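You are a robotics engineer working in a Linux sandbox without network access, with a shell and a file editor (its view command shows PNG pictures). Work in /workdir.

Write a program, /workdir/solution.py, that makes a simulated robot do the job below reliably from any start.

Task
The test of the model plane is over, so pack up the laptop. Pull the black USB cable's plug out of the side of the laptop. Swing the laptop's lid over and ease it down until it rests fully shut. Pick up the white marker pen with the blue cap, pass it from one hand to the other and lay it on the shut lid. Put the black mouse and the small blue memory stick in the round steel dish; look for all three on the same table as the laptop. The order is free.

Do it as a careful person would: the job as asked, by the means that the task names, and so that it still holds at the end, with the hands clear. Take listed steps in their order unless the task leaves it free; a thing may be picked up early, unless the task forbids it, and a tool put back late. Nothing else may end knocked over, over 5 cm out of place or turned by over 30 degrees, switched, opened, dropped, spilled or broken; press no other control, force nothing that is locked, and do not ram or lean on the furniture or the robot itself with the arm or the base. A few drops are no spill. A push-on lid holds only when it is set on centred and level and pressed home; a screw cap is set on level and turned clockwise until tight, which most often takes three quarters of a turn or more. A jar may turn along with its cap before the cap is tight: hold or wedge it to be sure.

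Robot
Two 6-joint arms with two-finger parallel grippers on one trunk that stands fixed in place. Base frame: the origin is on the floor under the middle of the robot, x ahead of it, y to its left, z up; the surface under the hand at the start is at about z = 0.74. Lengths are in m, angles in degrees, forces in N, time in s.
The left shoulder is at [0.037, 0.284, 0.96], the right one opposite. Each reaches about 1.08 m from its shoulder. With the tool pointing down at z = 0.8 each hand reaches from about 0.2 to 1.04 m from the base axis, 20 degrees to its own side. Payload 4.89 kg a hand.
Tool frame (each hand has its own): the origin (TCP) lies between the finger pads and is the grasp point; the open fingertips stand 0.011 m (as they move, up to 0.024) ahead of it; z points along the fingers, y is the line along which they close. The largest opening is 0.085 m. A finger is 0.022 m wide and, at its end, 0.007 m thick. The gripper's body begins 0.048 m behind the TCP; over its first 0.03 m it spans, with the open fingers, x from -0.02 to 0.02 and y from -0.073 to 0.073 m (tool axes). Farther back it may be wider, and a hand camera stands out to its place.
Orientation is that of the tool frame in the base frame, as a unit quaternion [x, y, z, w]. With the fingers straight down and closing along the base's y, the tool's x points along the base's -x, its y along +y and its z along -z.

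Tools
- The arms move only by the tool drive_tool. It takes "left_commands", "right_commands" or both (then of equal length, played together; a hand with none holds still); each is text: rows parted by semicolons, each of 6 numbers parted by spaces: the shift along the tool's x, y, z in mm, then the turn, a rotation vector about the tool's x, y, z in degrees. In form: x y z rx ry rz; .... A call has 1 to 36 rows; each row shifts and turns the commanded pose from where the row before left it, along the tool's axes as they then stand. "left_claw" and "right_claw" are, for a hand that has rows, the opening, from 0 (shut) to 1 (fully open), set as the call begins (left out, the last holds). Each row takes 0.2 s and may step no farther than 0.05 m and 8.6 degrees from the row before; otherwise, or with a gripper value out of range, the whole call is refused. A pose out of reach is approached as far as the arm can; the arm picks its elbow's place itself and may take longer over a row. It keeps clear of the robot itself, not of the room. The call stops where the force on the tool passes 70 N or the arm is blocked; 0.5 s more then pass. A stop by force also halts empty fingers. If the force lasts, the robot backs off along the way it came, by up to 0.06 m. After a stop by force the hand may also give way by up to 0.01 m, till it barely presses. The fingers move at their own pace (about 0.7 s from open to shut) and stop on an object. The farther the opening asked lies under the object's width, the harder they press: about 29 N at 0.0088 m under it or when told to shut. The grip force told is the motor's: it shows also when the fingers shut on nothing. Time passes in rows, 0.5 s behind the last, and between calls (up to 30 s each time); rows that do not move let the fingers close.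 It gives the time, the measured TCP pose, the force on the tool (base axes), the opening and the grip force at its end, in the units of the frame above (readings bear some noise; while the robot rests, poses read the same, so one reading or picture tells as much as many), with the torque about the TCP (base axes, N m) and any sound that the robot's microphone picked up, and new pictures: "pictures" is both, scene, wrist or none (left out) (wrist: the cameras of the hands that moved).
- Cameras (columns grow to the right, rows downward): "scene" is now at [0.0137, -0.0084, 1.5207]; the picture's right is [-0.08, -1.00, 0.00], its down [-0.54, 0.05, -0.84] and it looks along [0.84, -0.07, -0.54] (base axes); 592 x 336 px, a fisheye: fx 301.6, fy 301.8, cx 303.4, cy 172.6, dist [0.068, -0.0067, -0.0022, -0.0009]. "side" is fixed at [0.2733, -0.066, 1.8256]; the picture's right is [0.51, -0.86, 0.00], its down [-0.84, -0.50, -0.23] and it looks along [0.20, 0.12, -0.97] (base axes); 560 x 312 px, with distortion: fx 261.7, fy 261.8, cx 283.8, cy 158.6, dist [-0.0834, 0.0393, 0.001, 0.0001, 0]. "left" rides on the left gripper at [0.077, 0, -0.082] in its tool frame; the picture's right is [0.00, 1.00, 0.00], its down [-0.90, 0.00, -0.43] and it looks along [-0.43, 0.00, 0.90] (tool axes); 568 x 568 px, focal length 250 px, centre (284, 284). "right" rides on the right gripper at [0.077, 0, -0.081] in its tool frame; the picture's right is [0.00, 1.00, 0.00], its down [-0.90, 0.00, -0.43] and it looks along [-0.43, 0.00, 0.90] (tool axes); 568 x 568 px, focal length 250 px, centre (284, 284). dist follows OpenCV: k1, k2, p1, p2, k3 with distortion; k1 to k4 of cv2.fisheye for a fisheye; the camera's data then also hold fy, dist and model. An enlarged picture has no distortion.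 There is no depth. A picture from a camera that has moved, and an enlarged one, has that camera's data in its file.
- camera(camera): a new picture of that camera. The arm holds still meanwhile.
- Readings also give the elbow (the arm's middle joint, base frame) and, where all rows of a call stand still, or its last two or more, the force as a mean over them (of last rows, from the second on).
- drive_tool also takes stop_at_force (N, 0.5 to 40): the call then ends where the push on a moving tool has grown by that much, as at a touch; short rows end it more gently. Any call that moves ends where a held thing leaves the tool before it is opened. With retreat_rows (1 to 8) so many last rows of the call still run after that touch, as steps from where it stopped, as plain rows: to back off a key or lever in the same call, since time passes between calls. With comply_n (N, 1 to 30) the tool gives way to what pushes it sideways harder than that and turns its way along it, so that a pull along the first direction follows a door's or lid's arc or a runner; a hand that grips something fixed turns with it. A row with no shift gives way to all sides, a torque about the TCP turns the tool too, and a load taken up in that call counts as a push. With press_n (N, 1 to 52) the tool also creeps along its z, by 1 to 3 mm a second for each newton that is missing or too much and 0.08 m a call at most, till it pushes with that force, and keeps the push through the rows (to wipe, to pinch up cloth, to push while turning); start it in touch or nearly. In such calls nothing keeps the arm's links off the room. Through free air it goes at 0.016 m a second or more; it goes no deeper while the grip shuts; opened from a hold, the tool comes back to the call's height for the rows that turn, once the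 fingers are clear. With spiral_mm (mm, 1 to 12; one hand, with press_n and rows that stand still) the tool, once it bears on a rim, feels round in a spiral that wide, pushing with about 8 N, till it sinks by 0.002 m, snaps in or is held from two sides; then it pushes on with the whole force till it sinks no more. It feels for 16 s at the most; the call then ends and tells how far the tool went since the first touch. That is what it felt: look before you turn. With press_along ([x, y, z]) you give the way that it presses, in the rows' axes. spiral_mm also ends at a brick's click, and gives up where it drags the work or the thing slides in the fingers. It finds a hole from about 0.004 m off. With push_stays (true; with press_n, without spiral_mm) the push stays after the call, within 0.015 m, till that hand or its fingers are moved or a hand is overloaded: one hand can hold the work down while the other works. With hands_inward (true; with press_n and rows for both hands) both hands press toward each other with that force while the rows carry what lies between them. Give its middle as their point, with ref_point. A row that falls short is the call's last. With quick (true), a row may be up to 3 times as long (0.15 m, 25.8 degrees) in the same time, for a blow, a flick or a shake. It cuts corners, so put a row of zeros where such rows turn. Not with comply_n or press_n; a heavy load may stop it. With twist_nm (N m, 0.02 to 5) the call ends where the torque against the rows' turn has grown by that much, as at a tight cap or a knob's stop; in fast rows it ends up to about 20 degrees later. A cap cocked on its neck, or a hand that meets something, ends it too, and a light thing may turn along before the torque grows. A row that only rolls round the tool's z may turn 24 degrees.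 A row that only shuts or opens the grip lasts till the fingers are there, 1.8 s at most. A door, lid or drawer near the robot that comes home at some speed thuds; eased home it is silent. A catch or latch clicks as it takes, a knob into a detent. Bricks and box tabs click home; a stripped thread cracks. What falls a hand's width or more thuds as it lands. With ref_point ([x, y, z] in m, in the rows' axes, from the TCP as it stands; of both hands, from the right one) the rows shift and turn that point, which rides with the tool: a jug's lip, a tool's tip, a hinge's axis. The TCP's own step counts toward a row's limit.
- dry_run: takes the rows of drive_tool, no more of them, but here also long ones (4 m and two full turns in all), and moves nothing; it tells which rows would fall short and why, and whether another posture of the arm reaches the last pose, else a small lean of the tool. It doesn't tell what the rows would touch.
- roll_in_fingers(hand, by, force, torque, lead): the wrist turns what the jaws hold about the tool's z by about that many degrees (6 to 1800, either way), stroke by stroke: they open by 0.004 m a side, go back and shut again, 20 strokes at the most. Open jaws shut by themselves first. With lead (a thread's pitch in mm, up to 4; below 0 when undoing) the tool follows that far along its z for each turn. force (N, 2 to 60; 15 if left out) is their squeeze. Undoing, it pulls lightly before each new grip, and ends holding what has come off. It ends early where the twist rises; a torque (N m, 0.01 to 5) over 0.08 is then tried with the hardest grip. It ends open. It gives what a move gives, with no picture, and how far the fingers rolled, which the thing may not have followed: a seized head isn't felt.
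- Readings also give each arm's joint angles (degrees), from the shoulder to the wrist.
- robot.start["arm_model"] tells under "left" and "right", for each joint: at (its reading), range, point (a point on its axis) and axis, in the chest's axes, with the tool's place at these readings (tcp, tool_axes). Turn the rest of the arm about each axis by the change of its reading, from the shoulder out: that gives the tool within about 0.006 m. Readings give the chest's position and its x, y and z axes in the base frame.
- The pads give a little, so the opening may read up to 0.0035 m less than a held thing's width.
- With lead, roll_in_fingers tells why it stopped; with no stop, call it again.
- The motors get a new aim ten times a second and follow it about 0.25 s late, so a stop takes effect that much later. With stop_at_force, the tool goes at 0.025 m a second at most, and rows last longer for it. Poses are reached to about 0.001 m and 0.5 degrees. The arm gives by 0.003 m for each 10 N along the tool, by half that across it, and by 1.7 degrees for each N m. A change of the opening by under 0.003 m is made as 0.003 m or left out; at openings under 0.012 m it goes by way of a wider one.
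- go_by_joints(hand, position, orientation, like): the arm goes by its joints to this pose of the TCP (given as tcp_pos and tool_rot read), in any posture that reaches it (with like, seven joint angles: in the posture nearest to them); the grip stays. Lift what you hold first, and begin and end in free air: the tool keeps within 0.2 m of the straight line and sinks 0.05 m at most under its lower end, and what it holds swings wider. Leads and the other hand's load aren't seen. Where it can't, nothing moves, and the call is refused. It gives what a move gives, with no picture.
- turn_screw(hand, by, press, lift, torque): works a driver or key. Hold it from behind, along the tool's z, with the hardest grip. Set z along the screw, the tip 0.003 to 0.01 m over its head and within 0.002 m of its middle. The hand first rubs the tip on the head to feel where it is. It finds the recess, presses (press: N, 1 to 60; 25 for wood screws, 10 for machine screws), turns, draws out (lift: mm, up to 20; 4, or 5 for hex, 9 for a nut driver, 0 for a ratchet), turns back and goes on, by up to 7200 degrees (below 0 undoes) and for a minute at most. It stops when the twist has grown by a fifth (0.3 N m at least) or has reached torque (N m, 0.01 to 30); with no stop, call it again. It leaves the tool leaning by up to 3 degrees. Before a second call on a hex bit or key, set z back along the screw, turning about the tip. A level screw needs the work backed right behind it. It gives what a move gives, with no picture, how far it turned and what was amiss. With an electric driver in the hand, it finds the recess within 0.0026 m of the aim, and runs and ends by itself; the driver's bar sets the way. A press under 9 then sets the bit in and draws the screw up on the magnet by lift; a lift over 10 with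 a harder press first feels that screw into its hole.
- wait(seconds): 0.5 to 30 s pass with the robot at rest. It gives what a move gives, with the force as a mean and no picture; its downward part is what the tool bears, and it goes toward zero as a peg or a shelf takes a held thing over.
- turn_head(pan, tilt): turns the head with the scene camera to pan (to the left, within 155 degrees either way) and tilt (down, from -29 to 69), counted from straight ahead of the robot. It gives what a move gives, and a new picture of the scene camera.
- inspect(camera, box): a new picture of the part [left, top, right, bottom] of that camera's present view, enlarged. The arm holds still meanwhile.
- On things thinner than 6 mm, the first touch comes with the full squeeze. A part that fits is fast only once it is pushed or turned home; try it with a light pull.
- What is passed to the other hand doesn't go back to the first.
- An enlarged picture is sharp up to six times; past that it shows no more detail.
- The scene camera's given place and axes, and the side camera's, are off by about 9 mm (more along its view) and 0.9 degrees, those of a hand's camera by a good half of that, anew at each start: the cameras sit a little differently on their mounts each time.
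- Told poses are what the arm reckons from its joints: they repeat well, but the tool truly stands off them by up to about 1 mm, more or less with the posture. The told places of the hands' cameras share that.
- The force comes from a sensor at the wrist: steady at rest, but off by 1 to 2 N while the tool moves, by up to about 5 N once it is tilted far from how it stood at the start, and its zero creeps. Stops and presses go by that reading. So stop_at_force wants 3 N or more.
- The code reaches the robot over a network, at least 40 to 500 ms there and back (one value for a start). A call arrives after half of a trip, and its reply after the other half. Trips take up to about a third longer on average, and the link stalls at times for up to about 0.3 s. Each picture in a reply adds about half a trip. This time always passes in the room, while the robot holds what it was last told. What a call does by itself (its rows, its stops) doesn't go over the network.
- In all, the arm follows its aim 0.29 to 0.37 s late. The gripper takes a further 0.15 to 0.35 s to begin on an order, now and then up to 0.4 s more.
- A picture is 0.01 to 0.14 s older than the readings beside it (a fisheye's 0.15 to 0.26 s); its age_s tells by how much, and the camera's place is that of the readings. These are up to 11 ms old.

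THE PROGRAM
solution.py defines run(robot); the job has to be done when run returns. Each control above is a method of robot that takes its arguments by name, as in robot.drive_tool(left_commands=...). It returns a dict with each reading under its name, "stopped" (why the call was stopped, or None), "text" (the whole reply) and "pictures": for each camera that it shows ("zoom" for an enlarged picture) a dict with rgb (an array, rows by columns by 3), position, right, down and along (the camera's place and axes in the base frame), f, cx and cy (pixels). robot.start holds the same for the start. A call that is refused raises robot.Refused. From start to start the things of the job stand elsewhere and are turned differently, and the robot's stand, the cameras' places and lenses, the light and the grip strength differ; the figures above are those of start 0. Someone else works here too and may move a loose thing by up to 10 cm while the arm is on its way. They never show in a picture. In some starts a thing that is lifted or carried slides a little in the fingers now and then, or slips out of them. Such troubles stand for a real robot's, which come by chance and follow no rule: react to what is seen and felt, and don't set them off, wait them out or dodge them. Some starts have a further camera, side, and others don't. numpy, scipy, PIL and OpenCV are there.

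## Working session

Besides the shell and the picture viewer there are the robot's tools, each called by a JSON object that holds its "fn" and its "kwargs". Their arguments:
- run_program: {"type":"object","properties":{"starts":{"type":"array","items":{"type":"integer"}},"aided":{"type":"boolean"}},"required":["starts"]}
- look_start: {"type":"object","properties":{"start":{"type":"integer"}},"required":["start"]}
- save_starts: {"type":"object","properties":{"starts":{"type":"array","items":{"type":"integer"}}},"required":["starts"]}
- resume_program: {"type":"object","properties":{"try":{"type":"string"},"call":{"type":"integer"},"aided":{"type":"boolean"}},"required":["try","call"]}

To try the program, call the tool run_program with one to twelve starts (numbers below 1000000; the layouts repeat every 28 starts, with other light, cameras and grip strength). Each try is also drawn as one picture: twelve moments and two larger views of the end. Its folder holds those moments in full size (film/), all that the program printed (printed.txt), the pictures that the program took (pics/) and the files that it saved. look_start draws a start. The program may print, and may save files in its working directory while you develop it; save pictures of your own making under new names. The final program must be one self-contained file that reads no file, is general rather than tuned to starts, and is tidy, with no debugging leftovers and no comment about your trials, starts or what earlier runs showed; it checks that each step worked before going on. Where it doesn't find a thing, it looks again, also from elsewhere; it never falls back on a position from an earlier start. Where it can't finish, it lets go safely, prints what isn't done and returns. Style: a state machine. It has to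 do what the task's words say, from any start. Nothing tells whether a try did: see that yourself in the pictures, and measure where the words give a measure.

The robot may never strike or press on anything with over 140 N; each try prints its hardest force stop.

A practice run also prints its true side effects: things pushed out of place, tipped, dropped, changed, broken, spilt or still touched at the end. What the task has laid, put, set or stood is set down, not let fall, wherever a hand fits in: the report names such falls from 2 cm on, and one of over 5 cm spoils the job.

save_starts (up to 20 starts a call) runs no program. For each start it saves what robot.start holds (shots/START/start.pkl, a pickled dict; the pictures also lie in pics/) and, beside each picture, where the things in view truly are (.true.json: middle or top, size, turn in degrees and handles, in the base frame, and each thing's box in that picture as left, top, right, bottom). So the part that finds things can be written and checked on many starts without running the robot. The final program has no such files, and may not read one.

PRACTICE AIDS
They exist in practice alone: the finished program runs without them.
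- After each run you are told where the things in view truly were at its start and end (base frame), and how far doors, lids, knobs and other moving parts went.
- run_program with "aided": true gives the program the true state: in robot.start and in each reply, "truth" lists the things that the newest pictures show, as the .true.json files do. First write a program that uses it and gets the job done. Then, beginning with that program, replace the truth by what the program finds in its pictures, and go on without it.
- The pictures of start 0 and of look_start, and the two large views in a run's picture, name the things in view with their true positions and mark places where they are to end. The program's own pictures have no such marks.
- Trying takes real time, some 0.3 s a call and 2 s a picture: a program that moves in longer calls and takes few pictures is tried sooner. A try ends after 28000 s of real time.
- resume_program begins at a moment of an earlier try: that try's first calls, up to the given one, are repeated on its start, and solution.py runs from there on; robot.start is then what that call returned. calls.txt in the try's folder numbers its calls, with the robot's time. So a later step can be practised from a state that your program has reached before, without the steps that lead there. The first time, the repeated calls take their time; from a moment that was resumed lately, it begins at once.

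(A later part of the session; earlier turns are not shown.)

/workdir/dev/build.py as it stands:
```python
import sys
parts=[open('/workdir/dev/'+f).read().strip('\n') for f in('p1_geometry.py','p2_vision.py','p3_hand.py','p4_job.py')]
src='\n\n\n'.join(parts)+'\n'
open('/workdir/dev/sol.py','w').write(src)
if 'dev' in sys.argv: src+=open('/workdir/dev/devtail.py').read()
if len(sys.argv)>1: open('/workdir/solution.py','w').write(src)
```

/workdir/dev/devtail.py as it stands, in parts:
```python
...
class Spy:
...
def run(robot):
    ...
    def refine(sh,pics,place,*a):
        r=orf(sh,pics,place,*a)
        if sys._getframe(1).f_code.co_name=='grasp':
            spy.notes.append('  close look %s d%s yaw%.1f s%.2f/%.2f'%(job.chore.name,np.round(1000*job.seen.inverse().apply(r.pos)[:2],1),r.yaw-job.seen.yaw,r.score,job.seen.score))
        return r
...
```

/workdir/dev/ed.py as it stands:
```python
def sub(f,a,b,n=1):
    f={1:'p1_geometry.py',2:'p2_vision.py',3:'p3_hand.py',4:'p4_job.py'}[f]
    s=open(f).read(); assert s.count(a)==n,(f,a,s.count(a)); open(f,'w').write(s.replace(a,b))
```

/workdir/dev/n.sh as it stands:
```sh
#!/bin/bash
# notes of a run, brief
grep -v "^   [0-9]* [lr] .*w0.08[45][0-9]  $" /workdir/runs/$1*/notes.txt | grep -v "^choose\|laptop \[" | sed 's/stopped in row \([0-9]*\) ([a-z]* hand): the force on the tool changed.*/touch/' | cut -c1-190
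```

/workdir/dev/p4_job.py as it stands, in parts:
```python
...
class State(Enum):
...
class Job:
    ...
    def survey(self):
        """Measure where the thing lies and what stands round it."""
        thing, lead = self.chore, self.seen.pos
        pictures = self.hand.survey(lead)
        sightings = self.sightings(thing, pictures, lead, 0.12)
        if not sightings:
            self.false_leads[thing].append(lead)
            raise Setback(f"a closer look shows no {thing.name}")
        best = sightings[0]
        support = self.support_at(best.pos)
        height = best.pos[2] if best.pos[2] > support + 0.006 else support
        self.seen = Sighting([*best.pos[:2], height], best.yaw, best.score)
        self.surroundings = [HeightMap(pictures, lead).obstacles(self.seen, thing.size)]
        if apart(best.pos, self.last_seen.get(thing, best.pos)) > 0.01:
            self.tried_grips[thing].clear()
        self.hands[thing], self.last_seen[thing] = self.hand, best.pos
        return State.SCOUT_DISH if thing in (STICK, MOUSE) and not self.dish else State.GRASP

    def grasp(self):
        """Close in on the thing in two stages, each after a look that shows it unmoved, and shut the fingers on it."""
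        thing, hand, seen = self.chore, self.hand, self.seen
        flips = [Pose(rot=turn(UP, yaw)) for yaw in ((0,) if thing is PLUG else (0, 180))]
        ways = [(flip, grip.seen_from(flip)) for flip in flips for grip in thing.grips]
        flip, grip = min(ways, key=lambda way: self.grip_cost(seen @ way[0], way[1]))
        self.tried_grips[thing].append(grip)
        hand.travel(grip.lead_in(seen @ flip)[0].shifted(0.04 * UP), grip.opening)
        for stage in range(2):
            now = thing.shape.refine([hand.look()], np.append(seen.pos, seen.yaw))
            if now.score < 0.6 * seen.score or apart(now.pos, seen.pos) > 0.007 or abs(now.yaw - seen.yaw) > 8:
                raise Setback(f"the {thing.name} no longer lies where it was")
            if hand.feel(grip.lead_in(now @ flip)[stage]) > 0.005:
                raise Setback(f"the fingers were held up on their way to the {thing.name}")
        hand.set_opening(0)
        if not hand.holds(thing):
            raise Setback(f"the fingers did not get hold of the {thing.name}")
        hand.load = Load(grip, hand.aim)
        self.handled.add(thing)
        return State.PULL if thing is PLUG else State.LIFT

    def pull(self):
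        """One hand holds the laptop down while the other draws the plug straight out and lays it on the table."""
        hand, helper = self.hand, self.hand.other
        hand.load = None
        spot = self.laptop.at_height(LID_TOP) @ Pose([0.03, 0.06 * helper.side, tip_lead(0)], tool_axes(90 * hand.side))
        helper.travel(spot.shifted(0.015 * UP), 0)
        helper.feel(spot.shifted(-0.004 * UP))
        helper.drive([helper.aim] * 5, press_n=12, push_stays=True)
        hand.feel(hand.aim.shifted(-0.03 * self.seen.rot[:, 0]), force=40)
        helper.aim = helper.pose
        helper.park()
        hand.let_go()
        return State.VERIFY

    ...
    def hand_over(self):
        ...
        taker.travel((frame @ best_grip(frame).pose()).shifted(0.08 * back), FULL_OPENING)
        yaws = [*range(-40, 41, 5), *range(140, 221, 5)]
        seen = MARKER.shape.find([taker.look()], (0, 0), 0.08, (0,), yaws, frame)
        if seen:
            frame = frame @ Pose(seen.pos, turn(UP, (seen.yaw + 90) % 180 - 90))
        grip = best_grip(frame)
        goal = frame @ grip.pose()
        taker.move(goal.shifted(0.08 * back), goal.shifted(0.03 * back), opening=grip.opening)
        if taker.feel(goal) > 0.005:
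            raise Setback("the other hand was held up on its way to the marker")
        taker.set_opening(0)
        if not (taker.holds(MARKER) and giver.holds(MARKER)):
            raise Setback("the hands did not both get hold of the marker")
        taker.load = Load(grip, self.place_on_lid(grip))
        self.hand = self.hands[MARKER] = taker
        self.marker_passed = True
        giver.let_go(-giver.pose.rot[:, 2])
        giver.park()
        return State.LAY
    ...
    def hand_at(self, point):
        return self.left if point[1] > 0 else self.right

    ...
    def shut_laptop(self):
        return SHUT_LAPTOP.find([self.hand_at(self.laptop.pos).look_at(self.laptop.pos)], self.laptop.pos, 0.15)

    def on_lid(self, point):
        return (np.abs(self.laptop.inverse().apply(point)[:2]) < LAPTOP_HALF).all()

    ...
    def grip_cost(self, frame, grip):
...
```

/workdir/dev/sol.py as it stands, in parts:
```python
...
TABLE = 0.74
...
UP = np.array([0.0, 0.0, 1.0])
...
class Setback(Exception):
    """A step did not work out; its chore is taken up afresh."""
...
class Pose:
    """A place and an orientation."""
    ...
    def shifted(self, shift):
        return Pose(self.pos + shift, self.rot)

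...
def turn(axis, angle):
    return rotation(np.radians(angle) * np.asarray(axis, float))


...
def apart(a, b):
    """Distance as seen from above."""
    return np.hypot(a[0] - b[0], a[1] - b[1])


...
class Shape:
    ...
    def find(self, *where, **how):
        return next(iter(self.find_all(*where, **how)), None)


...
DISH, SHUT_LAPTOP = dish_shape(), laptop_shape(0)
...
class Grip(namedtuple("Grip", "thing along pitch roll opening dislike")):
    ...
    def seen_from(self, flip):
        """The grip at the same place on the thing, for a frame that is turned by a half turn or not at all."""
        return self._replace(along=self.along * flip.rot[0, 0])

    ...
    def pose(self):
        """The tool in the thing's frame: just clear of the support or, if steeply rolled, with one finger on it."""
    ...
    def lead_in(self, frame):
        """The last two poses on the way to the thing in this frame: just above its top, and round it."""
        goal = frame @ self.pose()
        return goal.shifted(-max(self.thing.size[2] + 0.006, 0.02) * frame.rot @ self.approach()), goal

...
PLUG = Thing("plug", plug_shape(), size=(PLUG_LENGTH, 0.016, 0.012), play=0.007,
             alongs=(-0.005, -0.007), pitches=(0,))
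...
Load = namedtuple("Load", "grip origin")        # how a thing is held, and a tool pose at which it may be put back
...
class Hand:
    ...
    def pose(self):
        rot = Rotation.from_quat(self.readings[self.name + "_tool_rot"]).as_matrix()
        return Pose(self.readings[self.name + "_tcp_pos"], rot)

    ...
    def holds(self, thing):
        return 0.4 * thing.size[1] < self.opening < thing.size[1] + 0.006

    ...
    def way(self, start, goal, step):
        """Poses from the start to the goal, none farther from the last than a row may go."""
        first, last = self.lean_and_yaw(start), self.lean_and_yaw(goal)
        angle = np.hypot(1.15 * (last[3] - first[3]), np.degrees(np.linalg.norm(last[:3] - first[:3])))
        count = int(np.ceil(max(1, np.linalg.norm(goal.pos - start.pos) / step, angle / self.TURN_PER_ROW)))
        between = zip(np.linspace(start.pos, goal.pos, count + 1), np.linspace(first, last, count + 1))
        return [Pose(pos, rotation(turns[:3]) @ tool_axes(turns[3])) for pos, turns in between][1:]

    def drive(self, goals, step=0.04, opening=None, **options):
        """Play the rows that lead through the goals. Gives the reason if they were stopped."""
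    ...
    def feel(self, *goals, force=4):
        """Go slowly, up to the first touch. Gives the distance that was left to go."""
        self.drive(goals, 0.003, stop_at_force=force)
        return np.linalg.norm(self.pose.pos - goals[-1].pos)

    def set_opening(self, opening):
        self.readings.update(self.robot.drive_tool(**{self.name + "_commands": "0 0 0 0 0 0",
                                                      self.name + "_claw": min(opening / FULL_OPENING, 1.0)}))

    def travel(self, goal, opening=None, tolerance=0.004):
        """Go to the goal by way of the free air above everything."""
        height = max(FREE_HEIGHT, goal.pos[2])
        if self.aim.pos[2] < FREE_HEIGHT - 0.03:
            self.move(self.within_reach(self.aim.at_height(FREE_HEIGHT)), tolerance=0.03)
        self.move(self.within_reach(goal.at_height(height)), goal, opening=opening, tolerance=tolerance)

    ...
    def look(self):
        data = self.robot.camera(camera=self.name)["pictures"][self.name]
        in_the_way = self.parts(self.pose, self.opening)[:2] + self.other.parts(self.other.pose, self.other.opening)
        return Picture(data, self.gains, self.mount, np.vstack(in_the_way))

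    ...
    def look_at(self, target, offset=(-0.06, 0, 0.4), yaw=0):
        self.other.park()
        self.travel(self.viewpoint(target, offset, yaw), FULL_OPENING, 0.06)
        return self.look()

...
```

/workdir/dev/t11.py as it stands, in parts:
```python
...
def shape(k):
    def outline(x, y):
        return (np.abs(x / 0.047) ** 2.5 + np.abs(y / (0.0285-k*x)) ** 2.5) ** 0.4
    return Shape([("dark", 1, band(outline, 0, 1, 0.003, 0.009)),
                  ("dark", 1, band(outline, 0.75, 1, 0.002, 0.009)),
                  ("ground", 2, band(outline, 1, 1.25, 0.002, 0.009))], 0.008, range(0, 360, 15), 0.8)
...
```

View /workdir/dev/v/a.png

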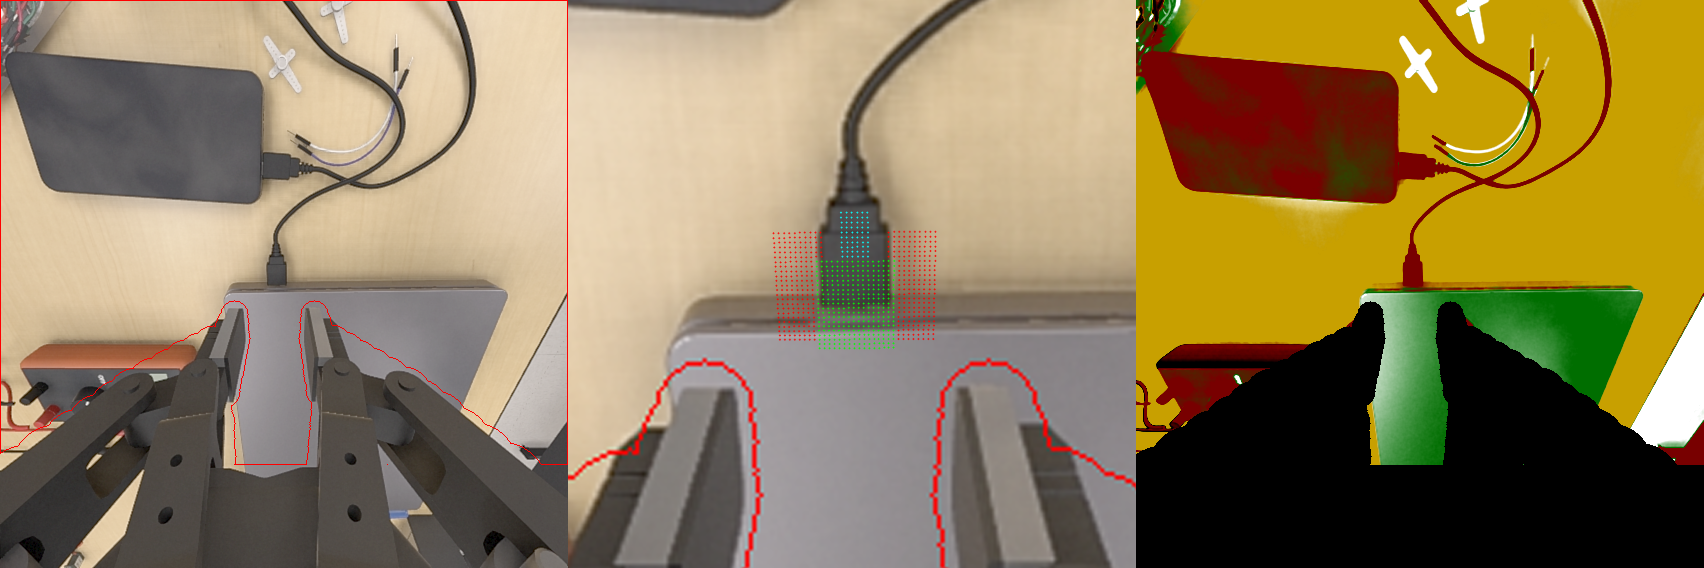

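```bash
cd /workdir/dev && grep "laptop \[" ../runs/015_start180/notes.txt | cut -c1-60 | uniq && python3 - <<'E'
from ed import sub
s=open('p4_job.py').read()
a=s.index('    def grasp(self):'); b=s.index('    def pull(self):')
s=s[:a]+'''    def grasp(self):
        """Close in on the thing, watching that it stays where it is, and shut the fingers on it."""
        thing, hand, seen = self.chore, self.hand, self.seen
        flips = [Pose(rot=turn(UP, yaw)) for yaw in ((0,) if thing is PLUG else (0, 180))]
        ways = [(flip, grip.seen_from(flip)) for flip in flips for grip in thing.grips]
        flip, grip = min(ways, key=lambda way: self.grip_cost(seen @ way[0], way[1]))
        self.tried_grips[thing].append(grip)
        hand.travel(grip.lead_in(seen @ flip)[0].shifted(0.04 * UP), grip.opening)
        above, goal = grip.lead_in(self.close_look() @ flip)
        hand.close_in(above)
        if thing is not PLUG:
            self.close_look()
        hand.close_in(goal)
        hand.set_opening(0)
        if not hand.holds(thing):
            raise Setback(f"the fingers did not get hold of the {thing.name}")
        hand.load = Load(grip, goal)
        self.handled.add(thing)
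        return State.PULL if thing is PLUG else State.LIFT

'''+s[b:]
open('p4_job.py','w').write(s)
sub(4,'''    def on_lid(self, point):
''','''    def close_look(self):
        """Where the surveyed thing lies under the hand; if it has been moved, that is a setback."""
        thing, seen = self.chore, self.seen
        now = thing.shape.refine([self.hand.look()], np.append(seen.pos, seen.yaw))
        if now.score < 0.6 * seen.score or apart(now.pos, seen.pos) > 0.007 or abs(now.yaw - seen.yaw) > 8:
            raise Setback(f"the {thing.name} no longer lies where it was")
        return now

    def on_lid(self, point):
''')
sub(4,'''        return SHUT_LAPTOP.find([self.hand_at(self.laptop.pos).look_at(self.laptop.pos)], self.laptop.pos, 0.15)
''','''        """The shut laptop, seen if possible by the hand that worked last, whose camera is calibrated."""
        hand = self.hand or self.hand_at(self.laptop.pos)
        return SHUT_LAPTOP.find([hand.look_at(self.laptop.pos)], self.laptop.pos, 0.15)
''')
sub(4,"height = best.pos[2] if best.pos[2] > support + 0.006 else support","height = support if abs(best.pos[2] - support) < 0.006 else max(best.pos[2], TABLE)")
sub(4,'''        if taker.feel(goal) > 0.005:
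            raise Setback("the other hand was held up on its way to the marker")
''','''        taker.close_in(goal)
''')
sub(3,'''        """Go slowly, up to the first touch. Gives the distance that was left to go."""
        self.drive(goals, 0.003, stop_at_force=force)
        return np.linalg.norm(self.pose.pos - goals[-1].pos)
''','''        """Go slowly, up to the first touch."""
        self.drive(goals, 0.003, stop_at_force=force)

    def close_in(self, goal):
        """Go slowly to a place among other things."""
        self.feel(goal)
        if np.linalg.norm(self.pose.pos - goal.pos) > 0.005:
            raise Setback(f"the {self.name} hand met something on its way in")
''')
E
sed -i "s/co_name=='grasp'/co_name=='close_look'/" devtail.py; python3 build.py dev && awk 'length>120' sol.py | wc -l; grep -n "\.feel(" sol.py
```

```text
  laptop [0.4321 0.156  0.74  ] 0.9 s0.95 dish None
  laptop [0.4321 0.156  0.74  ] 0.9 s0.95 dish [ 0.8974 -0.0
  laptop [0.4321 0.156  0.74  ] 0.9 s0.95 dish [0.8996 0.   
  laptop [0.4321 0.156  0.74  ] 0.9 s0.95 dish [ 8.989e-01 -
  laptop [0.4321 0.156  0.74  ] 0.9 s0.95 dish [0.8989 0.   
  laptop [0.4321 0.156  0.74  ] 0.9 s0.95 dish [ 8.989e-01 -
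  laptop [0.4319 0.1562 0.74  ] 0.9 s0.95 dish [ 8.989e-01 -
0
715:        self.feel(goal)
892:        hand.feel(sweep[-1].shifted(-0.025 * UP), force=6)
975:        helper.feel(spot.shifted(-0.004 * UP))
977:        hand.feel(hand.aim.shifted(-0.03 * self.seen.rot[:, 0]), force=40)
1213:        hand.feel(goal.shifted(0.025 * UP), goal.shifted(-0.005 * UP))
1227:                hand.feel(hand.aim.at_height(TABLE))
```

{"fn": "run_program", "kwargs": {"starts": [180,188,189,190,192,193,194]}}

```text
start 180: the program ran to its end; ended at 493 s after 215 calls; force stops 0; side effects: none; picture: runs/016_start180/film.png
truly, at the start (base frame, m): large data plug middle [0.503, -0.002, 0.748], turned 1.0 degrees; laptop lid middle [0.573, 0.17, 0.859], turned to 108.1 degrees (shut 0.0, open 130.0); marker pen middle [0.391, 0.36, 0.749], turned -174.0 degrees; laptop middle [0.431, 0.167, 0.747], turned 91.0 degrees; wireless mouse middle [0.336, -0.141, 0.758], turned 69.0 degrees; dish top [0.899, -0.001, 0.754], turned 91.0 degrees; usb stick middle [0.3, -0.24, 0.744], turned 90.0 degrees; steel parts dish middle [0.899, -0.001, 0.761], turned 91.0 degrees; small data plug middle [0.512, -0.179, 0.754], turned -159.0 degrees; soldering heat dial middle [0.553, 0.47, 0.788], turned to -100.0 degrees (shut -100.0, open 100.0); purple nine volt battery middle [0.6, 0.325, 0.764], turned 100.0 degrees; soldering station middle [0.485, 0.45, 0.786], turned 90.0 degrees; cross servo horn middle [0.499, -0.132, 0.742], turned 130.0 degrees; cross servo horn middle [0.47, -0.158, 0.742], turned 112.0 degrees; power bank middle [0.584, -0.093, 0.748], turned 87.0 degrees; servo power plug middle [0.502, -0.078, 0.748], turned -93.0 degrees
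truly, at the end (base frame, m): large data plug middle [0.503, -0.024, 0.745], turned -7.0 degrees; laptop lid middle [0.431, 0.167, 0.76], turned to -0.0 degrees (shut 0.0, open 130.0); marker pen middle [0.434, 0.163, 0.77], turned -179.0 degrees; laptop middle [0.431, 0.167, 0.747], turned 91.0 degrees; wireless mouse middle [0.886, 0.009, 0.772], turned -137.0 degrees; dish top [0.899, -0.001, 0.754], turned 91.0 degrees; usb stick middle [0.921, -0.029, 0.758], turned -137.0 degrees; steel parts dish middle [0.899, -0.001, 0.761], turned 91.0 degrees; rudder middle [0.615, -0.491, 0.834], turned to 0.0 degrees (shut 0.0, open 30.0); soldering iron middle [0.515, 0.57, 0.785], turned -180.0 degrees; hot glue gun plug middle [0.322, 0.7, 0.818], turned 90.0 degrees; soldering station plug middle [0.322, 0.45, 0.818], turned 90.0 degrees; soldering station middle [0.485, 0.45, 0.786], turned 90.0 degrees; soldering iron stand middle [0.49, 0.57, 0.77], turned 90.0 degrees; left elevator middle [0.533, -0.521, 0.76], turned to -0.0 degrees (shut 0.0, open 30.0); hot glue gun cord middle [0.394, 0.684, 0.748]
truly, parts that move: laptop lid turns from 0 (shut) to 130 (open) degrees: 108.1 at the start, -0 to 108.1 on the way, -0 at the end; soldering heat dial turns from -100 (shut) to 100 (open) degrees: -100 at the start, -100 to -100 on the way, -100 at the end; rudder turns from 0 (shut) to 30 (open) degrees: 0 at the start, 0 to 0 on the way, 0 at the end; left elevator turns from 0 (shut) to 30 (open) degrees: -0 at the start, -0 to -0 on the way, -0 at the end; left aileron turns from 0 (shut) to 30 (open) degrees: -0 at the start, -0 to -0 on the way, -0 at the end; semicolon key slides from 0 (shut) to 1 (open) mm: -0 at the start, -0 to -0 on the way, -0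 at the end; letter l key slides from 0 (shut) to 1 (open) mm: -0 at the start, -0 to -0 on the way, -0 at the end; letter p key slides from 0 (shut) to 1 (open) mm: -0 at the start, -0 to -0 on the way, -0 at the end
The laptop is packed up.

start 188: the program ran to its end; ended at 568 s after 275 calls; force stops 0; side effects: none; picture: runs/016_start188/film.png
truly, at the start (base frame, m): large data plug middle [0.513, -0.067, 0.748], turned 0.0 degrees; laptop lid middle [0.587, 0.103, 0.859], turned to 108.0 degrees (shut 0.0, open 130.0); marker pen middle [0.498, 0.301, 0.749], turned 8.0 degrees; laptop middle [0.445, 0.103, 0.747], turned 90.0 degrees; wireless mouse middle [0.386, -0.191, 0.758], turned 69.0 degrees; dish top [0.945, -0.053, 0.754], turned 11.0 degrees; usb stick middle [0.35, -0.29, 0.744], turned 90.0 degrees; steel parts dish middle [0.945, -0.053, 0.761], turned 11.0 degrees; esc key middle [0.513, 0.237, 0.756], slid to -0.0 (shut 0.0, open 0.001); soldering station middle [0.535, 0.4, 0.786], turned 90.0 degrees; one key middle [0.513, 0.218, 0.756], slid to -0.0 (shut 0.0, open 0.001); purple nine volt battery middle [0.65, 0.275, 0.764], turned 100.0 degrees; two key middle [0.513, 0.2, 0.756], slid to -0.0 (shut 0.0, open 0.001); tab key middle [0.494, 0.233, 0.756], slid to -0.0 (shut 0.0, open 0.001); letter q key middle [0.494, 0.209, 0.756], slid to -0.0 (shut 0.0, open 0.001); three key middle [0.513, 0.181, 0.756], slid to -0.0 (shut 0.0, open 0.001)
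truly, at the end (base frame, m): large data plug middle [0.513, -0.095, 0.746], turned -5.0 degrees; laptop lid middle [0.445, 0.104, 0.76], turned to -0.0 degrees (shut 0.0, open 130.0); marker pen middle [0.446, 0.102, 0.772], turned 0.0 degrees; laptop middle [0.445, 0.104, 0.747], turned 90.0 degrees; wireless mouse middle [0.931, -0.044, 0.772], turned -141.0 degrees; dish top [0.945, -0.053, 0.754], turned 12.0 degrees; usb stick middle [0.962, -0.087, 0.758], turned -142.0 degrees; steel parts dish middle [0.945, -0.053, 0.761], turned 12.0 degrees; hot glue gun plug middle [0.372, 0.65, 0.818], turned 90.0 degrees; soldering station plug middle [0.372, 0.4, 0.818], turned 90.0 degrees; rudder middle [0.665, -0.541, 0.834], turned to 0.0 degrees (shut 0.0, open 30.0); soldering iron middle [0.565, 0.52, 0.785], turned -180.0 degrees; hot glue gun cord middle [0.444, 0.634, 0.748]; left elevator middle [0.583, -0.571, 0.76], turned to -0.0 degrees (shut 0.0, open 30.0); soldering iron stand middle [0.54, 0.52, 0.77], turned 90.0 degrees; soldering station middle [0.535, 0.4, 0.786], turned 90.0 degrees
truly, parts that move: laptop lid turns from 0 (shut) to 130 (open) degrees: 108 at the start, -0 to 108 on the way, -0 at the end; esc key slides from 0 (shut) to 1 (open) mm: -0 at the start, -0 to -0 on the way, -0 at the end; one key slides from 0 (shut) to 1 (open) mm: -0 at the start, -0 to -0 on the way, -0 at the end; two key slides from 0 (shut) to 1 (open) mm: -0 at the start, -0 to -0 on the way, -0 at the end; tab key slides from 0 (shut) to 1 (open) mm: -0 at the start, -0 to -0 on the way, -0 at the end; letter q key slides from 0 (shut) to 1 (open) mm: -0 at the start, -0 to -0 on the way, -0 at the end; three key slides from 0 (shut) to 1 (open) mm: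 -0 at the start, -0 to -0 on the way, -0 at the end; rudder turns from 0 (shut) to 30 (open) degrees: 0 at the start, 0 to 0 on the way, 0 at the end
GRASP: the memory stick no longer lies where it was
LIFT: the mouse slipped out of the right hand
The laptop is packed up.

start 189: the program ran to its end; ended at 567 s after 255 calls; force stops 0; side effects: none; picture: runs/016_start189/film.png
truly, at the start (base frame, m): large data plug middle [0.572, -0.027, 0.749], turned -7.0 degrees; laptop lid middle [0.665, 0.134, 0.859], turned to 108.1 degrees (shut 0.0, open 130.0); marker pen middle [0.47, 0.35, 0.749], turned -180.0 degrees; laptop middle [0.524, 0.15, 0.747], turned 83.0 degrees; wireless mouse middle [0.436, -0.141, 0.758], turned 69.0 degrees; dish top [0.946, -0.009, 0.754], turned -74.0 degrees; usb stick middle [0.4, -0.24, 0.744], turned 90.0 degrees; steel parts dish middle [0.946, -0.009, 0.761], turned -74.0 degrees; right mouse button middle [0.454, -0.122, 0.764], slid to -0.0 (shut 0.0, open 0.001); mouse wheel middle [0.446, -0.116, 0.761], turned to -0.0 degrees (shut 0.0, open 360.0); left mouse button middle [0.435, -0.115, 0.764], slid to -0.0 (shut 0.0, open 0.001); left aileron middle [0.507, -0.365, 0.768], turned to -0.0 degrees (shut 0.0, open 30.0); small data plug middle [0.612, -0.179, 0.754], turned -159.0 degrees; servo power cable middle [0.521, -0.122, 0.746]; usb data cable middle [0.546, -0.12, 0.746]; cross servo horn middle [0.57, -0.158, 0.742], turned 112.0 degrees
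truly, at the end (base frame, m): large data plug middle [0.57, -0.055, 0.746], turned -10.0 degrees; laptop lid middle [0.524, 0.15, 0.76], turned to -0.0 degrees (shut 0.0, open 130.0); marker pen middle [0.528, 0.151, 0.772], turned -7.0 degrees; laptop middle [0.524, 0.15, 0.747], turned 83.0 degrees; wireless mouse middle [0.93, -0.002, 0.772], turned 41.0 degrees; dish top [0.946, -0.009, 0.754], turned -74.0 degrees; usb stick middle [0.966, -0.038, 0.758], turned -139.0 degrees; steel parts dish middle [0.946, -0.009, 0.761], turned -74.0 degrees; soldering station plug middle [0.422, 0.45, 0.818], turned 90.0 degrees; soldering station middle [0.585, 0.45, 0.786], turned 90.0 degrees; soldering iron middle [0.615, 0.57, 0.785], turned -180.0 degrees; hot glue gun cord middle [0.494, 0.684, 0.748]; soldering station cord middle [0.469, 0.445, 0.752]; soldering iron stand middle [0.59, 0.57, 0.77], turned 90.0 degrees; rudder middle [0.715, -0.491, 0.834], turned to 0.0 degrees (shut 0.0, open 30.0); left elevator middle [0.633, -0.521, 0.76], turned to -0.0 degrees (shut 0.0, open 30.0)
truly, parts that move: laptop lid turns from 0 (shut) to 130 (open) degrees: 108.1 at the start, -0 to 108.1 on the way, -0 at the end; right mouse button slides from 0 (shut) to 1 (open) mm: -0 at the start, -0 to -0 on the way, -0 at the end; mouse wheel turns from 0 (shut) to 360 (open) degrees: -0 at the start, -0 to -0 on the way, -0 at the end; left mouse button slides from 0 (shut) to 1 (open) mm: -0 at the start, -0 to -0 on the way, -0 at the end; left aileron turns from 0 (shut) to 30 (open) degrees: -0 at the start, -0 to -0 on the way, -0 at the end; rudder turns from 0 (shut) to 30 (open) degrees: 0 at the start, 0 to 0 on the way, 0 at the end; left elevator turns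 from 0 (shut) to 30 (open) degrees: -0 at the start, -0 to -0 on the way, -0 at the end; five key slides from 0 (shut) to 1 (open) mm: -0 at the start, -0 to -0 on the way, -0 at the end
HAND_OVER: the left hand was stopped: stopped in row 32 (left hand): the arm was blocked (forearm on something outside); the commanded pose is now the measured one
The laptop is packed up.

start 190: the program ran to its end; ended at 178 s after 79 calls; force stops 0; side effects: none; picture: runs/016_start190/film.png
truly, at the start (base frame, m): large data plug middle [0.468, -0.078, 0.748], turned 1.0 degrees; laptop lid middle [0.538, 0.094, 0.859], turned to 108.1 degrees (shut 0.0, open 130.0); marker pen middle [0.42, 0.3, 0.749], turned -180.0 degrees; laptop middle [0.396, 0.091, 0.747], turned 91.0 degrees; wireless mouse middle [0.386, -0.191, 0.758], turned 69.0 degrees; dish top [0.917, -0.051, 0.754], turned 10.0 degrees; usb stick middle [0.35, -0.29, 0.744], turned 90.0 degrees; steel parts dish middle [0.917, -0.051, 0.761], turned 10.0 degrees; small data plug middle [0.562, -0.229, 0.754], turned -159.0 degrees; right mouse button middle [0.404, -0.172, 0.764], slid to -0.0 (shut 0.0, open 0.001); servo power plug middle [0.552, -0.128, 0.748], turned -93.0 degrees; usb data cable middle [0.485, -0.177, 0.745]; servo power cable middle [0.471, -0.172, 0.747]; cross servo horn middle [0.549, -0.182, 0.742], turned 130.0 degrees; cross servo horn middle [0.52, -0.208, 0.742], turned 112.0 degrees; mouse wheel middle [0.396, -0.166, 0.761], turned to -0.0 degrees (shut 0.0, open 360.0)
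truly, at the end (base frame, m): large data plug middle [0.468, -0.078, 0.748], turned 1.0 degrees; laptop lid middle [0.396, 0.091, 0.76], turned to -0.0 degrees (shut 0.0, open 130.0); marker pen middle [0.42, 0.3, 0.749], turned -180.0 degrees; laptop middle [0.396, 0.091, 0.747], turned 91.0 degrees; wireless mouse middle [0.386, -0.191, 0.758], turned 69.0 degrees; dish top [0.917, -0.051, 0.754], turned 10.0 degrees; usb stick middle [0.35, -0.29, 0.744], turned 90.0 degrees; steel parts dish middle [0.917, -0.051, 0.761], turned 10.0 degrees; soldering station plug middle [0.372, 0.4, 0.818], turned 90.0 degrees; rudder middle [0.665, -0.541, 0.834], turned to 0.0 degrees (shut 0.0, open 30.0); soldering iron middle [0.565, 0.52, 0.785], turned -180.0 degrees; hot glue gun cord middle [0.444, 0.634, 0.748]; left elevator middle [0.583, -0.571, 0.76], turned to -0.0 degrees (shut 0.0, open 30.0); soldering iron stand middle [0.54, 0.52, 0.77], turned 90.0 degrees; soldering station middle [0.535, 0.4, 0.786], turned 90.0 degrees; left aileron middle [0.457, -0.415, 0.768], turned to -0.0 degrees (shut 0.0, open 30.0)
truly, parts that move: laptop lid turns from 0 (shut) to 130 (open) degrees: 108.1 at the start, -0 to 108.1 on the way, -0 at the end; right mouse button slides from 0 (shut) to 1 (open) mm: -0 at the start, -0 to -0 on the way, -0 at the end; mouse wheel turns from 0 (shut) to 360 (open) degrees: -0 at the start, -0 to -0 on the way, -0 at the end; rudder turns from 0 (shut) to 30 (open) degrees: 0 at the start, 0 to 0 on the way, 0 at the end; left elevator turns from 0 (shut) to 30 (open) degrees: -0 at the start, -0 to -0 on the way, -0 at the end; left aileron turns from 0 (shut) to 30 (open) degrees: -0 at the start, -0 to -0 on the way, -0 at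 the end; multimeter dial turns from -60 (shut) to 60 (open) degrees: -60 at the start, -60 to -60 on the way, -60 at the end; seven key slides from 0 (shut) to 1 (open) mm: -0 at the start, -0 to -0 on the way, -0 at the end
VERIFY: the pictures do not confirm the chore 'shut the lid'
VERIFY: the pictures do not confirm the chore 'shut the lid'
VERIFY: the pictures do not confirm the chore 'shut the lid'
VERIFY: the pictures do not confirm the chore 'shut the lid'
VERIFY: the pictures do not confirm the chore 'shut the lid'
VERIFY: the pictures do not confirm the chore 'shut the lid'
VERIFY: the pictures do not confirm the chore 'shut the lid'
Not done: shut the lid; put the memory stick in the dish; put the mouse in the dish; pull out the plug; pass the marker and lay it on the lid.

start 192: the program ran to its end; ended at 431 s after 211 calls; force stops 0; side effects: none; picture: runs/016_start192/film.png
truly, at the start (base frame, m): large data plug middle [0.546, -0.091, 0.748], turned -2.0 degrees; laptop lid middle [0.627, 0.076, 0.859], turned to 108.1 degrees (shut 0.0, open 130.0); marker pen middle [0.407, 0.312, 0.749], turned 15.0 degrees; laptop middle [0.485, 0.082, 0.747], turned 88.0 degrees; wireless mouse middle [0.436, -0.191, 0.758], turned 69.0 degrees; dish top [0.964, -0.058, 0.754], turned -105.0 degrees; usb stick middle [0.4, -0.29, 0.744], turned 90.0 degrees; steel parts dish middle [0.964, -0.058, 0.761], turned -105.0 degrees; right mouse button middle [0.454, -0.172, 0.764], slid to -0.0 (shut 0.0, open 0.001); left mouse button middle [0.435, -0.165, 0.764], slid to -0.0 (shut 0.0, open 0.001); soldering station plug middle [0.422, 0.4, 0.818], turned 90.0 degrees; small data plug middle [0.612, -0.229, 0.754], turned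 -159.0 degrees; left aileron middle [0.507, -0.415, 0.768], turned to -0.0 degrees (shut 0.0, open 30.0); caps key middle [0.52, 0.207, 0.756], slid to -0.0 (shut 0.0, open 0.001); tab key middle [0.539, 0.209, 0.756], slid to -0.0 (shut 0.0, open 0.001); letter a key middle [0.519, 0.18, 0.756], slid to -0.0 (shut 0.0, open 0.001)
truly, at the end (base frame, m): large data plug middle [0.545, -0.116, 0.745], turned -4.0 degrees; laptop lid middle [0.485, 0.082, 0.76], turned to -0.0 degrees (shut 0.0, open 130.0); marker pen middle [0.486, 0.084, 0.772], turned -2.0 degrees; laptop middle [0.485, 0.082, 0.747], turned 88.0 degrees; wireless mouse middle [0.951, -0.047, 0.772], turned -142.0 degrees; dish top [0.964, -0.058, 0.754], turned -105.0 degrees; usb stick middle [0.983, -0.089, 0.758], turned -142.0 degrees; steel parts dish middle [0.964, -0.058, 0.761], turned -105.0 degrees; hot glue gun plug middle [0.422, 0.65, 0.818], turned 90.0 degrees; soldering station plug middle [0.422, 0.4, 0.818], turned 90.0 degrees; hot glue gun cord middle [0.494, 0.634, 0.748]; soldering iron middle [0.615, 0.52, 0.785], turned -180.0 degrees; left aileron middle [0.507, -0.415, 0.768], turned to -0.0 degrees (shut 0.0, open 30.0); rudder middle [0.715, -0.541, 0.834], turned to 0.0 degrees (shut 0.0, open 30.0); short flat screwdriver middle [0.412, -0.441, 0.747], turned 98.0 degrees; short cross-head screwdriver middle [0.422, -0.435, 0.747], turned 98.0 degrees
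truly, parts that move: laptop lid turns from 0 (shut) to 130 (open) degrees: 108.1 at the start, -0 to 108.1 on the way, -0 at the end; right mouse button slides from 0 (shut) to 1 (open) mm: -0 at the start, -0 to -0 on the way, -0 at the end; left mouse button slides from 0 (shut) to 1 (open) mm: -0 at the start, -0 to -0 on the way, -0 at the end; left aileron turns from 0 (shut) to 30 (open) degrees: -0 at the start, -0 to -0 on the way, -0 at the end; caps key slides from 0 (shut) to 1 (open) mm: -0 at the start, -0 to -0 on the way, -0 at the end; tab key slides from 0 (shut) to 1 (open) mm: -0 at the start, -0 to -0 on the way, -0 at the end; letter a key slides from 0 (shut) to 1 (open) mm: -0 at the start, -0 to -0 on the way, -0 at the end; rudder turns from 0 (shut) to 30 (open) degrees: 0 at the start, 0 to 0 on the way, 0 at the end
The laptop is packed up.

start 193: the program ran to its end; ended at 398 s after 210 calls; force stops 0; side effects: none; picture: runs/016_start193/film.png
truly, at the start (base frame, m): large data plug middle [0.614, -0.117, 0.748], turned 0.0 degrees; laptop lid middle [0.687, 0.054, 0.859], turned to 108.0 degrees (shut 0.0, open 130.0); marker pen middle [0.531, 0.441, 0.749], turned -90.0 degrees; laptop middle [0.545, 0.054, 0.747], turned 90.0 degrees; wireless mouse middle [0.486, -0.24, 0.758], turned 69.0 degrees; dish top [0.98, -0.087, 0.754], turned -1.0 degrees; usb stick middle [0.45, -0.34, 0.744], turned 90.0 degrees; steel parts dish middle [0.98, -0.087, 0.761], turned -1.0 degrees; small data plug middle [0.662, -0.278, 0.754], turned -159.0 degrees; cross servo horn middle [0.62, -0.258, 0.742], turned 112.0 degrees; cross servo horn middle [0.649, -0.232, 0.742], turned 130.0 degrees; usb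 data cable middle [0.595, -0.216, 0.746]; model plane middle [0.709, -0.447, 0.807], turned 111.0 degrees; servo power cable middle [0.571, -0.222, 0.746]; right mouse button middle [0.504, -0.222, 0.764], slid to -0.0 (shut 0.0, open 0.001); servo power plug middle [0.652, -0.177, 0.748], turned -93.0 degrees
truly, at the end (base frame, m): large data plug middle [0.614, -0.145, 0.746], turned -5.0 degrees; laptop lid middle [0.545, 0.054, 0.76], turned to -0.0 degrees (shut 0.0, open 130.0); marker pen middle [0.546, 0.049, 0.77], turned -177.0 degrees; laptop middle [0.545, 0.054, 0.747], turned 90.0 degrees; wireless mouse middle [0.965, -0.076, 0.772], turned 37.0 degrees; dish top [0.98, -0.087, 0.754], turned -1.0 degrees; usb stick middle [0.996, -0.119, 0.758], turned 37.0 degrees; steel parts dish middle [0.98, -0.087, 0.761], turned -1.0 degrees; short flat screwdriver middle [0.462, -0.491, 0.747], turned 98.0 degrees; soldering station plug middle [0.472, 0.35, 0.818], turned 90.0 degrees; long cross-head screwdriver middle [0.449, -0.483, 0.748], turned 98.0 degrees; short cross-head screwdriver middle [0.472, -0.485, 0.747], turned 98.0 degrees; hot glue gun cord middle [0.544, 0.585, 0.748]; narrow flat screwdriver middle [0.482, -0.475, 0.748], turned 98.0 degrees; left aileron middle [0.557, -0.465, 0.768], turned to -0.0 degrees (shut 0.0, open 30.0); wide flat screwdriver middle [0.494, -0.474, 0.748], turned 98.0 degrees
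truly, parts that move: laptop lid turns from 0 (shut) to 130 (open) degrees: 108 at the start, -0 to 108 on the way, -0 at the end; right mouse button slides from 0 (shut) to 1 (open) mm: -0 at the start, -0 to -0 on the way, -0 at the end; left aileron turns from 0 (shut) to 30 (open) degrees: -0 at the start, -0 to -0 on the way, -0 at the end; screwdriver case lid turns from 0 (shut) to 180 (open) degrees: 180 at the start, 180 to 180 on the way, 180 at the end; multimeter dial turns from -60 (shut) to 60 (open) degrees: -60 at the start, -60 to -60 on the way, -60 at the end; seven key slides from 0 (shut) to 1 (open) mm: -0 at the start, -0 to -0 on the way, -0 at the end; space key slides from 0 (shut) to 1 (open) mm: -0 at the start, -0 to -0 on the way, -0 at the end; letter b key slides from 0 (shut) to 1 (open) mm: -0 at the start, -0 to -0 on the way, -0 at the end
The laptop is packed up.

start 194: the program ran to its end; ended at 393 s after 210 calls; force stops 0; side effects: none; picture: runs/016_start194/film.png
truly, at the start (base frame, m): large data plug middle [0.613, -0.067, 0.748], turned 0.0 degrees; laptop lid middle [0.687, 0.103, 0.859], turned to 108.0 degrees (shut 0.0, open 130.0); marker pen middle [0.502, 0.483, 0.749], turned -74.0 degrees; laptop middle [0.545, 0.103, 0.747], turned 90.0 degrees; wireless mouse middle [0.486, -0.191, 0.758], turned 69.0 degrees; dish top [0.993, -0.064, 0.754], turned 6.0 degrees; usb stick middle [0.45, -0.29, 0.744], turned 90.0 degrees; steel parts dish middle [0.993, -0.064, 0.761], turned 6.0 degrees; soldering station plug middle [0.472, 0.4, 0.818], turned 90.0 degrees; ctrl key middle [0.535, 0.235, 0.756], slid to -0.0 (shut 0.0, open 0.001); fn key middle [0.535, 0.215, 0.756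], slid to -0.0 (shut 0.0, open 0.001); shift key middle [0.556, 0.225, 0.756], slid to -0.0 (shut 0.0, open 0.001); menu key middle [0.535, 0.196, 0.756], slid to -0.0 (shut 0.0, open 0.001); caps key middle [0.575, 0.23, 0.756], slid to -0.0 (shut 0.0, open 0.001); letter z key middle [0.556, 0.194, 0.756], slid to -0.0 (shut 0.0, open 0.001); soldering station middle [0.635, 0.4, 0.786], turned 90.0 degrees
truly, at the end (base frame, m): large data plug middle [0.614, -0.096, 0.746], turned -5.0 degrees; laptop lid middle [0.545, 0.104, 0.76], turned to -0.0 degrees (shut 0.0, open 130.0); marker pen middle [0.545, 0.105, 0.771], turned -180.0 degrees; laptop middle [0.545, 0.104, 0.747], turned 90.0 degrees; wireless mouse middle [0.976, -0.055, 0.772], turned 38.0 degrees; dish top [0.993, -0.064, 0.754], turned 6.0 degrees; usb stick middle [1.01, -0.096, 0.758], turned 37.0 degrees; steel parts dish middle [0.993, -0.064, 0.761], turned 6.0 degrees; hot glue gun plug middle [0.472, 0.65, 0.818], turned 90.0 degrees; soldering station plug middle [0.472, 0.4, 0.818], turned 90.0 degrees; hot glue gun cord middle [0.544, 0.634, 0.748]; short flat screwdriver middle [0.462, -0.441, 0.747], turned 98.0 degrees; long cross-head screwdriver middle [0.449, -0.433, 0.748], turned 98.0 degrees; short cross-head screwdriver middle [0.472, -0.435, 0.747], turned 98.0 degrees; narrow flat screwdriver middle [0.482, -0.426, 0.748], turned 98.0 degrees; wide flat screwdriver middle [0.494, -0.424, 0.748], turned 98.0 degrees
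truly, parts that move: laptop lid turns from 0 (shut) to 130 (open) degrees: 108 at the start, -0 to 108 on the way, -0 at the end; ctrl key slides from 0 (shut) to 1 (open) mm: -0 at the start, -0 to -0 on the way, -0 at the end; fn key slides from 0 (shut) to 1 (open) mm: -0 at the start, -0 to -0 on the way, -0 at the end; shift key slides from 0 (shut) to 1 (open) mm: -0 at the start, -0 to -0 on the way, -0 at the end; menu key slides from 0 (shut) to 1 (open) mm: -0 at the start, -0 to -0 on the way, -0 at the end; caps key slides from 0 (shut) to 1 (open) mm: -0 at the start, -0 to -0 on the way, -0 at the end; letter z key slides from 0 (shut) to 1 (open) mm: -0 at the start, -0 to -0 on the way, -0 at the end; left aileron turns from 0 (shut) to 30 (open) degrees: -0 at the start, -0 to -0 on the way, -0 at the end
The laptop is packed up.
```

```bash
cd /workdir/dev && wc -l p*.py && ./n.sh 016_start190 | head -80; ls ../runs/016_start190 ../runs/016_start190/pics | head -100
```

```text
  149 p1_geometry.py
  389 p2_vision.py
  233 p3_hand.py
  457 p4_job.py
 1228 total
shut_lid call 0
   5 l t10 p[0.6396, 0.0959, 1.0797] F[0.2, -0.3, -0.1] w0.0000  
   6 l t18 p[0.3141, 0.0855, 0.8106] F[-0.2, -0.2, 1.1] w0.0000  
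   7 l t19 p[0.3096, 0.0849, 0.8001] F[0.4, 0.1, 0.8] w0.0000  
   8 l t21 p[0.3096, 0.0849, 0.7862] F[0.2, -0.1, 1.1] w0.0000 G touch
   9 l t22 p[0.3093, 0.0849, 0.8365] F[0.4, -0.1, -0.5] w0.0000  
verify call 9
   10 l t24 p[0.3092, 0.085, 0.9601] F[0.1, -0.3, -0.1] w0.0000  
  SETBACK the pictures do not confirm the chore 'shut the lid'
recover call 12
shut_lid call 13
   17 l t40 p[0.3309, 0.0854, 1.0799] F[0.6, -0.1, 0.3] w0.0000  
   18 l t44 p[0.3123, 0.0863, 0.8012] F[0.8, -0.3, 0.7] w0.0000  
   19 l t46 p[0.3123, 0.0864, 0.7862] F[0.5, -0.2, 1.3] w0.0000 G touch
   20 l t47 p[0.312, 0.0866, 0.8366] F[0.0, 0.1, 0.0] w0.0000  
verify call 20
   21 l t49 p[0.3122, 0.0861, 0.96] F[0.1, -0.3, 0.3] w0.0000  
  SETBACK the pictures do not confirm the chore 'shut the lid'
recover call 23
shut_lid call 24
   28 l t66 p[0.3315, 0.0861, 1.0796] F[0.7, -0.2, 0.4] w0.0000  
   29 l t69 p[0.313, 0.0856, 0.8008] F[0.9, -0.1, 0.7] w0.0000  
   30 l t71 p[0.3129, 0.0857, 0.7861] F[0.8, -0.8, 0.9] w0.0000 G touch
   31 l t72 p[0.3128, 0.0859, 0.836] F[0.1, 0.5, -0.3] w0.0000  
verify call 31
   32 l t74 p[0.3128, 0.0863, 0.96] F[0.6, 0.2, 0.3] w0.0000  
  SETBACK the pictures do not confirm the chore 'shut the lid'
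recover call 34
shut_lid call 35
   39 l t90 p[0.3316, 0.0852, 1.0797] F[0.5, 0.0, 0.1] w0.0000  
   40 l t94 p[0.3123, 0.0841, 0.8011] F[0.6, 0.2, 0.7] w0.0000  
   41 l t96 p[0.3121, 0.084, 0.7864] F[0.6, 0.0, 1.3] w0.0000 G touch
   42 l t97 p[0.3121, 0.0841, 0.8361] F[0.6, -0.5, -0.1] w0.0000  
verify call 42
   43 l t99 p[0.3122, 0.0845, 0.96] F[0.7, 0.1, -0.2] w0.0000  
  SETBACK the pictures do not confirm the chore 'shut the lid'
recover call 45
shut_lid call 46
   50 l t115 p[0.3317, 0.0857, 1.0798] F[0.8, -0.3, 0.3] w0.0000  
   51 l t119 p[0.3126, 0.0851, 0.8015] F[0.6, 0.2, 0.2] w0.0000  
   52 l t121 p[0.3123, 0.0848, 0.786] F[0.7, -0.5, 1.4] w0.0000 G touch
   53 l t122 p[0.312, 0.0852, 0.8363] F[0.7, -0.8, 0.0] w0.0000  
verify call 53
   54 l t124 p[0.3116, 0.0854, 0.9599] F[0.6, -0.4, -0.1] w0.0000  
  SETBACK the pictures do not confirm the chore 'shut the lid'
recover call 56
shut_lid call 57
   61 l t140 p[0.3314, 0.0864, 1.0794] F[0.2, 0.1, 0.1] w0.0000  
   62 l t144 p[0.3131, 0.0851, 0.8006] F[1.3, -0.5, 0.4] w0.0000  
   63 l t146 p[0.3126, 0.0852, 0.7862] F[0.8, -0.3, 1.0] w0.0000 G touch
   64 l t147 p[0.3127, 0.0853, 0.8362] F[0.9, -0.4, -0.6] w0.0000  
verify call 64
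   65 l t149 p[0.313, 0.0864, 0.9603] F[0.4, -0.4, -0.4] w0.0000  
  SETBACK the pictures do not confirm the chore 'shut the lid'
recover call 67
shut_lid call 68
   72 l t164 p[0.3318, 0.0855, 1.08] F[0.7, -0.9, -0.3] w0.0000  
   73 l t168 p[0.3126, 0.0846, 0.8008] F[0.8, -0.6, 0.1] w0.0000  
   74 l t170 p[0.3124, 0.0845, 0.7861] F[1.1, -0.5, 0.8] w0.0000 G touch
   75 l t171 p[0.3119, 0.0847, 0.8364] F[0.2, 0.6, -0.2] w0.0000  
verify call 75
   76 l t173 p[0.3119, 0.0849, 0.9602] F[0.6, -0.3, -0.4] w0.0000  
  SETBACK the pictures do not confirm the chore 'shut the lid'
recover call 78
review call 79
../runs/016_start190:
calls.txt
film
film.png
log.pkl
notes.txt
pics
printed.txt
solution.py

../runs/016_start190/pics:
000_left.json
000_left.png
000_right.json
000_right.png
000_scene.json
000_scene.png
000_side.json
000_side.png
005_left.json
005_left.png
015_left.json
015_left.png
020_left.json
020_left.png
029_left.json
029_left.png
034_left.json
034_left.png
043_left.json
043_left.png
048_left.json
048_left.png
057_left.json
057_left.png
062_left.json
062_left.png
071_left.json
071_left.png
076_left.json
076_left.png
085_left.json
085_left.png
090_left.json
090_left.png
098_left.json
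098_left.png
```

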